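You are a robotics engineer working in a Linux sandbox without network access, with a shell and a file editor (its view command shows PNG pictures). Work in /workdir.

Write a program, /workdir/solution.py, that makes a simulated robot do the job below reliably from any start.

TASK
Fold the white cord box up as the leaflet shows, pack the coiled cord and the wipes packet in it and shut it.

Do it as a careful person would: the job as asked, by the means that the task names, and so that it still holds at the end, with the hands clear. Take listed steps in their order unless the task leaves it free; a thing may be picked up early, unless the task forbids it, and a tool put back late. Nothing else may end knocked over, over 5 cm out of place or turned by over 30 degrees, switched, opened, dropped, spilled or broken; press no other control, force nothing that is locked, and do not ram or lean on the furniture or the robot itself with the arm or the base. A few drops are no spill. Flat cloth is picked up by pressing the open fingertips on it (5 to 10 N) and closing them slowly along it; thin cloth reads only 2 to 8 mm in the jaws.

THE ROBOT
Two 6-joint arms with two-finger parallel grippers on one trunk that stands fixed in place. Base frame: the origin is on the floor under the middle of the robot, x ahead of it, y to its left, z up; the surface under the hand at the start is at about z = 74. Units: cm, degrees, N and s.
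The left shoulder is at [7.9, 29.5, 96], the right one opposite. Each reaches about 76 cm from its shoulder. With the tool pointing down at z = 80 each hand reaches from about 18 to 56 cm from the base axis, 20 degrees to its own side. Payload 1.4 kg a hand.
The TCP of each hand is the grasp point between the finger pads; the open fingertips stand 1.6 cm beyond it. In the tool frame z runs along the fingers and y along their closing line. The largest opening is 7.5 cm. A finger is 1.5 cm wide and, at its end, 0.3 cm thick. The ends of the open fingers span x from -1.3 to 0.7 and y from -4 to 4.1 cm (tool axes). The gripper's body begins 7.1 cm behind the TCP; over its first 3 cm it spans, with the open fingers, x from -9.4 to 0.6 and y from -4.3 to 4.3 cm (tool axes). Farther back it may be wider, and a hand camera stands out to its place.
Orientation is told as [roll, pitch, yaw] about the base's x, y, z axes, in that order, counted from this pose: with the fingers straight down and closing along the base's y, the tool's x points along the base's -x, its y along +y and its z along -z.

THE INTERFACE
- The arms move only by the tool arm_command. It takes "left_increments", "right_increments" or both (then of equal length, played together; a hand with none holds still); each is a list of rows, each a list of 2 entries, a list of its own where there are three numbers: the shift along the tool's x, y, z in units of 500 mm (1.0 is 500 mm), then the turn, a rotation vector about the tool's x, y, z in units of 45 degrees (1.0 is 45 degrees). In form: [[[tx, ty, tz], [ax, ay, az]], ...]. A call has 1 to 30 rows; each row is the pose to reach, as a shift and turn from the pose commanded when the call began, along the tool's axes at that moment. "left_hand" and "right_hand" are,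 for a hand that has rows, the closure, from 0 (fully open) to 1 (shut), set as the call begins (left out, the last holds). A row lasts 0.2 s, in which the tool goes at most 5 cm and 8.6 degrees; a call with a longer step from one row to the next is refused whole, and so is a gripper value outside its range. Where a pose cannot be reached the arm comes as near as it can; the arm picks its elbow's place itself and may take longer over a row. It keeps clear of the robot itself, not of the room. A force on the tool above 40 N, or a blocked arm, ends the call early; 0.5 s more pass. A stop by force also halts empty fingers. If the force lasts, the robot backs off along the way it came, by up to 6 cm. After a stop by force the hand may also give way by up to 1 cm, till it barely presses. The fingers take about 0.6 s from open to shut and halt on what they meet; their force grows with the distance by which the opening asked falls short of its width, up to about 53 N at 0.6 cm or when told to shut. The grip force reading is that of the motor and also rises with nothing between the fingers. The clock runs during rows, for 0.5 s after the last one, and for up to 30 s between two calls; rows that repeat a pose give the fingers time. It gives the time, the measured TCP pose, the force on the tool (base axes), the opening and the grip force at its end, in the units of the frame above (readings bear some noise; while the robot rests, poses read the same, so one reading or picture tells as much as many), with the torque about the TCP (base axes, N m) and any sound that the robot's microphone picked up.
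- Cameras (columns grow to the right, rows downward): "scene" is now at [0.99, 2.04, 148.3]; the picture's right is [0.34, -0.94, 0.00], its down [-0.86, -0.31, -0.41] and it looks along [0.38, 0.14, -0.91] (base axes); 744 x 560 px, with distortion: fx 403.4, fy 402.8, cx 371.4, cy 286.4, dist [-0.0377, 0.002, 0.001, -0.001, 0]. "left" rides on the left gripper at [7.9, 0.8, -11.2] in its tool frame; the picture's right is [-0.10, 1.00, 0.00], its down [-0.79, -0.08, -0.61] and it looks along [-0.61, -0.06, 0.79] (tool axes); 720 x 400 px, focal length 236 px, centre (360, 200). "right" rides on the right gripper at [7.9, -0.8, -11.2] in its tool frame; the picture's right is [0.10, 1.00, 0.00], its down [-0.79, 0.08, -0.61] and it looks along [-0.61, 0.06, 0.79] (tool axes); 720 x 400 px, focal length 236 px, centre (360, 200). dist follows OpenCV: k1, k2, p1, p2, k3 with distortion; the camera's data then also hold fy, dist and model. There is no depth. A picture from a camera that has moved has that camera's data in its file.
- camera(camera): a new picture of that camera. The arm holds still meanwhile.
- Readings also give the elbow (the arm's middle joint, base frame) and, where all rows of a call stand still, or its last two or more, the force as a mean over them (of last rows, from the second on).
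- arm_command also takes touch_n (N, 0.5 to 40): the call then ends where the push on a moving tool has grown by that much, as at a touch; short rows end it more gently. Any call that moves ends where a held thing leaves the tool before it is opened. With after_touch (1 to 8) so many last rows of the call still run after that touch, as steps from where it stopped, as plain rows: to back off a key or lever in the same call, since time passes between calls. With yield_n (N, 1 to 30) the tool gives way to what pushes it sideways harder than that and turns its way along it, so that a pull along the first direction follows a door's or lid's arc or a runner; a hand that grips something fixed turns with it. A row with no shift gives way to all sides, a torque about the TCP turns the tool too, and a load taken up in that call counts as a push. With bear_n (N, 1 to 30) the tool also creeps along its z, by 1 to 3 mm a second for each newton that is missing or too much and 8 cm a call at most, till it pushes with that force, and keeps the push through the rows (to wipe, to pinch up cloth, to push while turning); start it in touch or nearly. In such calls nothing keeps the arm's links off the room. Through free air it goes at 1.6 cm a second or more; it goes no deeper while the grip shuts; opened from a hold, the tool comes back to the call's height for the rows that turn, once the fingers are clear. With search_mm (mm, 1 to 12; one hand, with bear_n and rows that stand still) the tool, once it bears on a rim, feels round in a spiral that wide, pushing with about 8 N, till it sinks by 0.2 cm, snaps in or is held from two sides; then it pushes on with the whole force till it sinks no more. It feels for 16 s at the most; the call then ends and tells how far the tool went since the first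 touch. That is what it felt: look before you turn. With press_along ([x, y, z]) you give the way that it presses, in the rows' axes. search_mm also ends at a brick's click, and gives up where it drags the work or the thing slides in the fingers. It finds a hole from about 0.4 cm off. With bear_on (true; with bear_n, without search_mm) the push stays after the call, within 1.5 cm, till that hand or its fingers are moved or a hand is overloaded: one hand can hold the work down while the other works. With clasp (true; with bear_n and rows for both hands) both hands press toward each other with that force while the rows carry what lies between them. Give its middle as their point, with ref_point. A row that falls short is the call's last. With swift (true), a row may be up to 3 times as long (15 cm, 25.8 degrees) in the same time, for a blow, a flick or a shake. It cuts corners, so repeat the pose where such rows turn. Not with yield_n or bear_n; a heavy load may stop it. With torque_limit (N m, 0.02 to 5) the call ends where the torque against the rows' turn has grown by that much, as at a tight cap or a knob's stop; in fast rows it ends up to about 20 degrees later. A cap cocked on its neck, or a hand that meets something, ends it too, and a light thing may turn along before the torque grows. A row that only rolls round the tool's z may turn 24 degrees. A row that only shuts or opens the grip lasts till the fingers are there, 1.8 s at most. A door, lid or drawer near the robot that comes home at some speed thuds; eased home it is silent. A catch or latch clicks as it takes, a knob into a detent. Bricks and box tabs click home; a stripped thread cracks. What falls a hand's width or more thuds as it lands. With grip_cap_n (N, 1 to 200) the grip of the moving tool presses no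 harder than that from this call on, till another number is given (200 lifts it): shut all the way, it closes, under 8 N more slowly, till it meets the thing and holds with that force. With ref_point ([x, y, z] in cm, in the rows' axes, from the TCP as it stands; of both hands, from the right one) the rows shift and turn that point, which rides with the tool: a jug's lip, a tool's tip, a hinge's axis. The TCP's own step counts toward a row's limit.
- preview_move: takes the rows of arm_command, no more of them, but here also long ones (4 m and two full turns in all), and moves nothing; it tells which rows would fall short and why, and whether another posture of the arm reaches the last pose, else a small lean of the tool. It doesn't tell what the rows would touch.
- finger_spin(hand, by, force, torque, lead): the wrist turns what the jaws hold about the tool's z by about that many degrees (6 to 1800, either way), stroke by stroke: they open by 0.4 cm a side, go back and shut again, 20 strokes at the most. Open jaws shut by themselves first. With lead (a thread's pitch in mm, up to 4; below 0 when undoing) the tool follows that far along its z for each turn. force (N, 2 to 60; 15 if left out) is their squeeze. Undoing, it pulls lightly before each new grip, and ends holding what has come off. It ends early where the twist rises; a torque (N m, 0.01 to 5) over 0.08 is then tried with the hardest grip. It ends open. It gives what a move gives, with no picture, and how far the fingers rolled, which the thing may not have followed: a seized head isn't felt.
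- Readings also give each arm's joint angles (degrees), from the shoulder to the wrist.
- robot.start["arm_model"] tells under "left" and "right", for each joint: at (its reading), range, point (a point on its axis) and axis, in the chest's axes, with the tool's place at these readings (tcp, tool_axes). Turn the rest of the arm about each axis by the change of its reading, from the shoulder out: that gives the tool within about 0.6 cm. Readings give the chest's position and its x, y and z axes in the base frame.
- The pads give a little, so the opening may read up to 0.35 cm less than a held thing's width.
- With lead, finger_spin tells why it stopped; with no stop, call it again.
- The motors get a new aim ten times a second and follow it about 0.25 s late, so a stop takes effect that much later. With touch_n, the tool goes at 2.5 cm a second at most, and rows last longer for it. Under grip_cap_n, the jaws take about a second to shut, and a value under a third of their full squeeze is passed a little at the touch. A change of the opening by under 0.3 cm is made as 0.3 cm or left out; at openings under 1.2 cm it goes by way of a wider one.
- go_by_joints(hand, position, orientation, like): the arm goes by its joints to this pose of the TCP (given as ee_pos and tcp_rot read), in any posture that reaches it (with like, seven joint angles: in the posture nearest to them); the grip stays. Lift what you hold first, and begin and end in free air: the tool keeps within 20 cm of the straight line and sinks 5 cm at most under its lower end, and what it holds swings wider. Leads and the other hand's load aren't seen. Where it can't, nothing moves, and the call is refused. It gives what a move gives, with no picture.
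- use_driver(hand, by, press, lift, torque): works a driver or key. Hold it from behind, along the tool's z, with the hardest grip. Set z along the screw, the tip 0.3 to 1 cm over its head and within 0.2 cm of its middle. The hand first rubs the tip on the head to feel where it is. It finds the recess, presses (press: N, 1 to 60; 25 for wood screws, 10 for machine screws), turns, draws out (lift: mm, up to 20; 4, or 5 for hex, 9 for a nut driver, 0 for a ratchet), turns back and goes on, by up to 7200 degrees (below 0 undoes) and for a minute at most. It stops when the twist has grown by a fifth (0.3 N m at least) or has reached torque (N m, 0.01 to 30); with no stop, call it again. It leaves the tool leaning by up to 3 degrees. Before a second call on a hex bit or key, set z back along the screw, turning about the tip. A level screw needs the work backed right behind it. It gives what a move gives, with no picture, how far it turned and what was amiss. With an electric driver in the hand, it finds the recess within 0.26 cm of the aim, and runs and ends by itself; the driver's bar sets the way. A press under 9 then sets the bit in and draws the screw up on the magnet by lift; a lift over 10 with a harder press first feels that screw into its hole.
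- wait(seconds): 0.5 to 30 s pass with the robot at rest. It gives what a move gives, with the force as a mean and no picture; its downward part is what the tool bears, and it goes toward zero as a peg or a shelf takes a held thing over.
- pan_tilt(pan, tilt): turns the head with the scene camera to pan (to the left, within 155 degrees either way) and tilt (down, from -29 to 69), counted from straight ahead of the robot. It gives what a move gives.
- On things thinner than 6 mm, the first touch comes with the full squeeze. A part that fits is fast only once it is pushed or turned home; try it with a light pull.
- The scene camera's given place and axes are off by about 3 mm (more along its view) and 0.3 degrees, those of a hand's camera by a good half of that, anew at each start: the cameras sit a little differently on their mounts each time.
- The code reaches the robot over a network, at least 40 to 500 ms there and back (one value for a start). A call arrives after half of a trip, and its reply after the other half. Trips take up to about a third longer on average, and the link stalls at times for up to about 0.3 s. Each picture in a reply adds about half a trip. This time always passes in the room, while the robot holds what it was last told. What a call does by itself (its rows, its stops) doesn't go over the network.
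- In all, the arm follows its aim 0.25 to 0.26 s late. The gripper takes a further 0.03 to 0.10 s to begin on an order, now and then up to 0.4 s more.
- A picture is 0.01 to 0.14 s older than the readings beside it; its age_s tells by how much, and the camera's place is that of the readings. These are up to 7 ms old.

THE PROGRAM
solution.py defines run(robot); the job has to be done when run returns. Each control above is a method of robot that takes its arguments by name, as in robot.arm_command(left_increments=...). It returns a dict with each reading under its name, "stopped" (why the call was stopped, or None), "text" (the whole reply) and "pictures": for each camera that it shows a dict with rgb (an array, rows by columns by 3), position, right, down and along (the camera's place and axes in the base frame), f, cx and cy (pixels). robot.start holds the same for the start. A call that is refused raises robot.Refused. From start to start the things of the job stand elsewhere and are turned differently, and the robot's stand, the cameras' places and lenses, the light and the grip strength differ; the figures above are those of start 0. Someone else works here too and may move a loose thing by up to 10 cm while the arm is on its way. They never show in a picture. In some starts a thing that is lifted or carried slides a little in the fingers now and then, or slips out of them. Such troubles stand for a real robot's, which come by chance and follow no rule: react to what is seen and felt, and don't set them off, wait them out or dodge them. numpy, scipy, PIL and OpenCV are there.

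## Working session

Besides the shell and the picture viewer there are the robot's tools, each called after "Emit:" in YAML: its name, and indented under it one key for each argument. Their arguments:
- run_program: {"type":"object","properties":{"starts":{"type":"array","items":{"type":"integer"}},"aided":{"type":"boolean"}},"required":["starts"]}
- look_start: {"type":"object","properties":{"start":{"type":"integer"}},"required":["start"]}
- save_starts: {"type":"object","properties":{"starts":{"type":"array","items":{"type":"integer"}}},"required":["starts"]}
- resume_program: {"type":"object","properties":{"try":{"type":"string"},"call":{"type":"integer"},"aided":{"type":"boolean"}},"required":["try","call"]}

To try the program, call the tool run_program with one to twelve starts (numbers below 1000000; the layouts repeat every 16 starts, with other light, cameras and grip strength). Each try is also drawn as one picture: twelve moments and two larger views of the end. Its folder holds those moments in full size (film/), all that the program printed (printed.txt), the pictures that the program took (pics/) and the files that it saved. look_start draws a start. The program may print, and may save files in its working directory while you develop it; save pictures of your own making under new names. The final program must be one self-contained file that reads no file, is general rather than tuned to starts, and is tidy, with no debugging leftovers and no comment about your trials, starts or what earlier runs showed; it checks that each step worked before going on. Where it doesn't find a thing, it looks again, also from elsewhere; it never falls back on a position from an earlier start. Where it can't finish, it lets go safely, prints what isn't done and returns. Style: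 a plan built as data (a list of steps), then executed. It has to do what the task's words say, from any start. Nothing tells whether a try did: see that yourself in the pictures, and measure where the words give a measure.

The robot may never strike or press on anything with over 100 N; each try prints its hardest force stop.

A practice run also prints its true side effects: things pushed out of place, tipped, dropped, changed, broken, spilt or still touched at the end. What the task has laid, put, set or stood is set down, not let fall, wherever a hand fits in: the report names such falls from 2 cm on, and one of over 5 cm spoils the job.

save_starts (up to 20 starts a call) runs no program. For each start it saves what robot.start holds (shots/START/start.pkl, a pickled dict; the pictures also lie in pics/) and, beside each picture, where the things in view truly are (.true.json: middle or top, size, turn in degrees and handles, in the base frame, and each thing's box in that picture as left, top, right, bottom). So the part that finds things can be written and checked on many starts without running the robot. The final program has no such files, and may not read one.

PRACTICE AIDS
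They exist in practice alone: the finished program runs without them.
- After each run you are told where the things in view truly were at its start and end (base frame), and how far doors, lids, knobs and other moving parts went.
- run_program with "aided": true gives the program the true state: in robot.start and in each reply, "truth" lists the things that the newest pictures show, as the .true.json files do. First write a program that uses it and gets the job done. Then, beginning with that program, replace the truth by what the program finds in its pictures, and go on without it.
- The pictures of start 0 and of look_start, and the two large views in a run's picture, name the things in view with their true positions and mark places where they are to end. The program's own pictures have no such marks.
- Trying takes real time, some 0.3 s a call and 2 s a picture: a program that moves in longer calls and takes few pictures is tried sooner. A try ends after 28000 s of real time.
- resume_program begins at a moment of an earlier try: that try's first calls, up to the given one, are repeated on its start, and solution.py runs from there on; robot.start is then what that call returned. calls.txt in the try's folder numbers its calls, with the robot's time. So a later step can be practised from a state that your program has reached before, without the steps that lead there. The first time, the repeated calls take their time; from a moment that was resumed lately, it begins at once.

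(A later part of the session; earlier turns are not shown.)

```bash
cd /workdir; grep -E "^====|LOC|SIGHT|THING|##|STOP|SOUND" runs/058_start4/log.txt | cut -c1-200 | head -90
```

```text
==== step 0 find the blank, the cord and the wipes call 0 t 0
4 LOC 38.1 4.6 y-0.6  ||  | 37.6 4.7 74.1 y-0.7 t0 C(48.0 26.0 74.8 y103 t0) W(33.4 -21.0 74.8 y142 t0)
5 LOC 38.1 4.6 y-0.6  ||  | 37.6 4.7 74.1 y-0.7 t0 C(48.0 26.0 74.8 y103 t0) W(33.4 -21.0 74.8 y142 t0)
==== end 0 True  | 37.6 4.7 74.1 y-0.7 t0 C(48.0 26.0 74.8 y103 t0) W(33.4 -21.0 74.8 y142 t0)
==== step 1 gauge the left hand call 5 t 9
6 LOC 38.1 4.6 y-0.6  ||  | 37.6 4.7 74.1 y-0.7 t0 C(48.0 26.0 74.8 y103 t0) W(33.4 -21.0 74.8 y142 t0)
9 SIGHT left [-2.9  1.6  4.3] [-0.97  0.36 -0.09] after [-0.  0.  0.] [-0. -0. -0.]
12 SIGHT left [ 2.3 -0.6  1.2] [-0.26 -0.75  0.25] after [-0. -0. -0.] [ 0.01 -0.01  0.  ]
15 SIGHT left [-0.5  0.5  1.6] [0.03 0.39 0.05] after [0. 0. 0.] [-0.    0.01  0.  ]
18 SIGHT left [-0.7 -0.7 -2.6] [-0.27  0.26  0.14] after [0.  0.  0.1] [-0.04  0.03  0.02]
21 SIGHT left [-0.4 -0.5  1.3] [-0.3   0.16 -0.02] after [-0.   0.1  0. ] [-0.08 -0.01 -0.  ]
24 SIGHT left [0.6 1.2 2.5] [ 0.42  0.09 -0.1 ] after [-0.2  0.1 -0.1] [ 0.03 -0.03 -0.06]
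27 LOC 38.1 4.6 y-0.6  ||  | 37.6 4.7 74.1 y-0.7 t0 C(48.0 26.0 74.8 y103 t0) W(33.4 -21.0 74.8 y142 t0)
==== end 1 True  | 37.6 4.7 74.1 y-0.7 t0 C(48.0 26.0 74.8 y103 t0) W(33.4 -21.0 74.8 y142 t0)
==== step 2 gauge the right hand call 27 t 46
28 LOC 38.1 4.6 y-0.6  ||  | 37.6 4.7 74.1 y-0.7 t0 C(48.0 26.0 74.8 y103 t0) W(33.4 -21.0 74.8 y142 t0)
31 SIGHT right [ 2.7  2.7 -2.4] [-0.44 -0.98 -0.17] after [ 0.  0. -0.] [-0.  0. -0.]
34 SIGHT right [-2.5  0.1 -1. ] [-0.19  0.52  0.02] after [0. 0. 0.] [ 0.01  0.   -0.01]
37 SIGHT right [ 0.6  0.7 -1.2] [ 0.25 -0.63 -0.01] after [-0.  0.  0.] [ 0.   -0.02  0.01]
40 SIGHT right [ 0.6 -0.3  1.2] [-0.21 -0.13  0.03] after [ 0.  0. -0.] [-0.04  0.   -0.02]
43 SIGHT right [ 0.8 -0.2 -1.6] [-0.03 -0.31  0.13] after [ 0.1  0.2 -0.1] [0.02 0.01 0.01]
46 SIGHT right [-0.4  1.2 -2.6] [ 0.27 -0.36 -0.02] after [0.2 0.1 0.1] [ 0.03  0.   -0.06]
49 LOC 38.1 4.6 y-0.6  ||  | 37.6 4.7 74.1 y-0.7 t0 C(48.0 26.0 74.8 y103 t0) W(33.4 -21.0 74.8 y142 t0)
==== end 2 True  | 37.6 4.7 74.1 y-0.7 t0 C(48.0 26.0 74.8 y103 t0) W(33.4 -21.0 74.8 y142 t0)
==== step 3 gauge the left hand in steep poses call 49 t 74
50 LOC 38.1 4.6 y-0.6  ||  | 37.6 4.7 74.1 y-0.7 t0 C(48.0 26.0 74.8 y103 t0) W(33.4 -21.0 74.8 y142 t0)
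53 THING cord 48.8 26.0 y22 ||  37.6 4.7 74.1 y-0.9 t0 C(48.0 26.0 74.8 y103 t0) W(33.4 -21.0 74.8 y142 t0)
67 LOC 38.1 4.6 y-0.6  ||  | 37.6 4.7 74.1 y-0.7 t0 C(46.8 41.1 74.8 y74 t0) W(33.4 -21.0 74.8 y142 t0)
70 THING wipes 33.9 -21.1 y-38 ||  37.6 4.7 74.1 y-0.8 t0 C(46.8 41.1 74.8 y74 t0) W(33.4 -21.0 74.8 y142 t0)
85 LOC 38.1 4.6 y-0.6  ||  | 37.6 4.7 74.1 y-0.7 t0 C(46.8 41.1 74.8 y74 t0) W(52.3 -21.9 74.8 y180 t0)
87 LOC 38.1 4.6 y-0.6  ||  | 37.6 4.7 74.1 y-0.8 t0 C(46.8 41.1 74.8 y74 t0) W(52.3 -21.9 74.8 y180 t0)
97 LOC 33.5 -0.0 y0.5  ||  | 33.0 0.1 74.2 y0.3 t0 C(46.8 41.1 74.8 y74 t0) W(52.3 -21.9 74.8 y180 t0)
98 LOC 33.5 -0.0 y0.5  ||  | 33.0 0.1 74.2 y0.3 t0 C(46.8 41.1 74.8 y74 t0) W(52.3 -21.9 74.8 y180 t0)
101 SIGHT left [ 2.5 -2.5  2.3] [-1.09 -0.58  0.19] after [-0.1 -0.2  0. ] [-0.01 -0.   -0.02]
104 SIGHT left [-1.3  1.2  1.1] [ 0.3   0.3  -0.03] after [-0.1  0.   0.1] [ 0.01 -0.01  0.03]
107 SIGHT left [-0.   0.6  2.4] [-0.04  0.29  0.02] after [0.2 0.4 0.2] [-0.01  0.06  0.04]
110 LOC 33.5 -0.0 y0.5  ||  | 33.0 0.1 74.2 y0.3 t0 C(46.8 41.1 74.8 y74 t0) W(52.3 -21.9 74.8 y180 t0)
==== end 3 True  | 33.0 0.1 74.2 y0.3 t0 C(46.8 41.1 74.8 y74 t0) W(52.3 -21.9 74.8 y180 t0)
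==== step 4 gauge the right hand in steep poses call 110 t 187
111 LOC 33.5 -0.0 y0.5  ||  | 33.0 0.1 74.2 y0.3 t0 C(46.8 41.1 74.8 y74 t0) W(52.3 -21.9 74.8 y180 t0)
112 LOC 33.5 -0.0 y0.5  ||  | 33.0 0.1 74.2 y0.3 t0 C(46.8 41.1 74.8 y74 t0) W(52.3 -21.9 74.8 y180 t0)
115 SIGHT right [-2.4 -2.3 -2. ] [-1.15  0.57  0.25] after [-0.1 -0.2  0.1] [-0.05 -0.02  0.05]
118 SIGHT right [ 1.4  0.8 -1.1] [ 0.02 -0.43 -0.16] after [ 0.1 -0.   0.1] [-0.02 -0.   -0.02]
121 SIGHT right [-0.1  0.5 -2.4] [-0.05 -0.32  0.04] after [-0.3  0.4 -0.1] [-0.02 -0.11 -0.01]
124 LOC 33.5 -0.0 y0.5  ||  | 33.0 0.1 74.2 y0.3 t0 C(46.8 41.1 74.8 y74 t0) W(52.3 -21.9 74.8 y180 t0)
==== end 4 True  | 33.0 0.1 74.2 y0.3 t0 C(46.8 41.1 74.8 y74 t0) W(52.3 -21.9 74.8 y180 t0)
==== step 5 fold up the right side call 124 t 216
125 LOC 33.5 -0.0 y0.5  ||  | 33.0 0.1 74.2 y0.3 t0 C(46.8 41.1 74.8 y74 t0) W(52.3 -21.9 74.8 y180 t0)
127 LOC 33.5 0.0 y0.4 Rs7 ||  | 33.0 0.1 74.2 y0.4 t0 C(46.8 41.1 74.8 y74 t0) W(52.3 -21.9 74.8 y180 t0)
130 LOC 33.5 -0.0 y0.4 Rs2 ||  | 33.0 0.1 74.2 y0.4 t0 C(46.8 41.1 74.8 y74 t0) W(52.3 -21.9 74.8 y180 t0)
141 LOC 34.8 0.0 y-0.4 Rs4 || Ls2 Rs2 | 32.8 0.4 75.5 y-0.6 t7 C(46.8 41.1 74.8 y74 t0) W(52.3 -21.9 74.8 y180 t0)
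144 LOC 33.3 0.3 y-0.4 Rs20 || Rs23 | 32.8 0.4 74.1 y-0.4 t0 W(52.3 -21.9 74.8 y180 t0)
151 LOC 33.3 0.3 y-0.5 Rs74 || Rs75 | 32.8 0.4 74.1 y-0.7 t0 C(46.8 41.1 74.8 y74 t0) W(52.3 -21.9 74.8 y180 t0)
==== end 5 True Rs75 | 32.8 0.4 74.1 y-0.7 t0 C(46.8 41.1 74.8 y74 t0) W(52.3 -21.9 74.8 y180 t0)
==== step 6 fold up the left side call 151 t 314
152 LOC 33.3 0.3 y-0.5 Rs74 || Rs75 | 32.8 0.4 74.1 y-0.7 t0 C(46.8 41.1 74.8 y74 t0) W(52.3 -21.9 74.8 y180 t0)
154 LOC 33.3 0.3 y-0.4 Rs74 || Rs75 | 32.8 0.4 74.1 y-0.4 t0 C(46.8 41.1 74.8 y74 t0) W(52.3 -21.9 74.8 y180 t0)
157 LOC 33.3 0.3 y-0.4 Rs74 || Rs75 | 32.8 0.4 74.1 y-0.4 t0 C(46.8 41.1 74.8 y74 t0) W(52.3 -21.9 74.8 y180 t0)
168 LOC 33.1 -1.4 y4.7 Rs71 || Ls2 Rs75 | 32.2 -1.4 74.5 y4.7 t2 C(46.8 41.1 74.8 y74 t0) W(52.3 -21.9 74.8 y180 t0)
## Could not fold up the left side: the box has been moved.
==== end 6 False Rs75 | 32.2 -1.4 74.2 y4.8 t0 C(46.8 41.1 74.8 y74 t0) W(52.3 -21.9 74.8 y180 t0)
##   at call 172 Rs75 | 32.2 -1.4 74.2 y4.8 t0
==== step 6 fold up the left side call 172 t 379
173 LOC 32.7 -1.5 y4.6 Rs74 || Rs75 | 32.2 -1.4 74.2 y4.8 t0 C(46.8 41.1 74.8 y74 t0) W(52.3 -21.9 74.8 y180 t0)
175 LOC 32.7 -1.5 y4.6 Rs75 || Rs75 | 32.2 -1.4 74.2 y4.7 t0 C(46.8 41.1 74.8 y74 t0)
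187 LOC 32.7 -0.1 y0.3 Rs75 || Rs76 | 32.2 0.1 74.2 y0.3 t0 C(46.8 41.1 74.8 y74 t0) W(52.3 -21.9 74.8 y180 t0)
189 LOC 32.8 -0.0 y0.3 Rs75 || Rs76 | 32.2 0.1 74.2 y0.4 t0 C(46.8 41.1 74.8 y74 t0) W(52.3 -21.9 74.8 y180 t0)
192 LOC 32.8 -0.1 y0.4 Ls1 Rs75 || Rs75 | 32.2 0.1 74.1 y0.4 t0 C(46.8 41.1 74.8 y74 t0) W(52.3 -21.9 74.8 y180 t0)
203 LOC 32.6 -1.4 y4.8 Ls3 Rs70 || Ls2 Rs75 | 31.7 -1.4 74.5 y4.9 t2 C(46.8 41.1 74.8 y74 t0) W(52.3 -21.9 74.8 y180 t0)
206 LOC 32.2 -1.6 y4.9 Ls10 Rs75 || Ls12 Rs75 | 31.7 -1.4 74.1 y4.9 t0 C(46.8 41.1 74.8 y74 t0) W(52.3 -21.9 74.8 y180 t0)
213 LOC 32.2 -1.6 y4.9 Ls74 Rs75 || Ls75 Rs75 | 31.7 -1.5 74.1 y5.1 t0 C(46.8 41.1 74.8 y74 t0) W(52.3 -21.9 74.8 y180 t0)
==== end 6 True Ls75 Rs75 | 31.7 -1.5 74.1 y5.1 t0 C(46.8 41.1 74.8 y74 t0) W(52.3 -21.9 74.8 y180 t0)
==== step 7 fold in the right back ear call 213 t 472
214 LOC 32.2 -1.6 y4.9 Ls74 Rs75 || Ls75 Rs75 | 31.7 -1.5 74.1 y5.1 t0 C(46.8 41.1 74.8 y74 t0) W(52.3 -21.9 74.8 y180 t0)
216 LOC 32.2 -1.6 y4.9 Ls74 Rs75 || Ls75 Rs75 | 31.7 -1.5 74.1 y5.1 t0 C(46.8 41.1 74.8 y74 t0)
226 LOC 32.9 0.0 y0.5 Ls74 Rs75 || Ls75 Rs76 | 32.3 0.2 74.2 y0.3 t0 C(46.8 41.1 74.8 y74 t0) W(52.3 -21.9 74.8 y180 t0)
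228 LOC 32.9 0.0 y0.5 Ls74 Rs75 || Ls75 Rs76 | 32.3 0.2 74.2 y0.4 t0 W(52.3 -21.9 74.8 y180 t0)
231 LOC 32.9 0.0 y0.5 Ls74 Rs75 || Ls75 Rs75 | 32.3 0.2 74.2 y0.4 t0 W(52.3 -21.9 74.8 y180 t0)
247 LOC 32.8 0.0 y0.5 Ls74 Rs75 Rb90 || Ls75 Rs75 Rb91 | 32.3 0.2 74.2 y0.3 t0 C(46.8 41.1 74.8 y74 t0) W(52.3 -21.9 74.8 y180 t0)
==== end 7 True Ls75 Rs75 Rb91 | 32.3 0.2 74.2 y0.3 t0 C(46.8 41.1 74.8 y74 t0) W(52.3 -21.9 74.8 y180 t0)
==== step 8 fold in the left back ear call 247 t 570
248 LOC 32.8 0.0 y0.5 Ls74 Rs75 Rb90 || Ls75 Rs75 Rb91 | 32.3 0.2 74.2 y0.3 t0 C(46.8 41.1 74.8 y74 t0) W(52.3 -21.9 74.8 y180 t0)
250 LOC 32.8 0.0 y0.6 Ls73 Rs75 Rb90 || Ls75 Rs75 Rb91 | 32.3 0.2 74.2 y0.4 t0 C(46.8 41.1 74.8 y74 t0) W(52.3 -21.9 74.8 y180 t0)
253 LOC 32.8 0.0 y0.6 Ls73 Rs75 Rb90 || Ls75 Rs75 Rb91 | 32.3 0.2 74.2 y0.4 t0 C(46.8 41.1 74.8 y74 t0) W(52.3 -21.9 74.8 y180 t0)
269 LOC 32.8 0.0 y0.5 Ls74 Rs74 Lb90 Rb90 || Ls75 Rs75 Lb92 Rb91 | 32.3 0.2 74.2 y0.3 t0 C(46.8 41.1 74.8 y74 t0) W(52.3 -21.9 74.8 y180 t0)
==== end 8 True Ls75 Rs75 Lb92 Rb91 | 32.3 0.2 74.2 y0.3 t0 C(46.8 41.1 74.8 y74 t0) W(52.3 -21.9 74.8 y180 t0)
==== step 9 fold in the left front ear call 269 t 637
270 LOC 32.8 0.0 y0.5 Ls74 Rs74 Lb90 Rb90 || Ls75 Rs75 Lb92 Rb91 | 32.3 0.2 74.2 y0.3 t0 C(46.8 41.1 74.8 y74 t0) W(52.3 -21.9 74.8 y180 t0)
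272 LOC 32.8 0.1 y0.4 Ls74 Rs74 Lb90 Rb90 || Ls75 Rs75 Lb92 Rb91 | 32.3 0.2 74.2 y0.4 t0 C(46.8 41.1 74.8 y74 t0)
282 LOC 33.0 -1.0 y89.7 Ls72 Rs76 Lb89 Rb89 ||  | 32.4 -0.8 74.2 y0.0 t0 C(46.8 41.1 74.8 y74 t0) W(52.3 -21.9 74.8 y180 t0)
```

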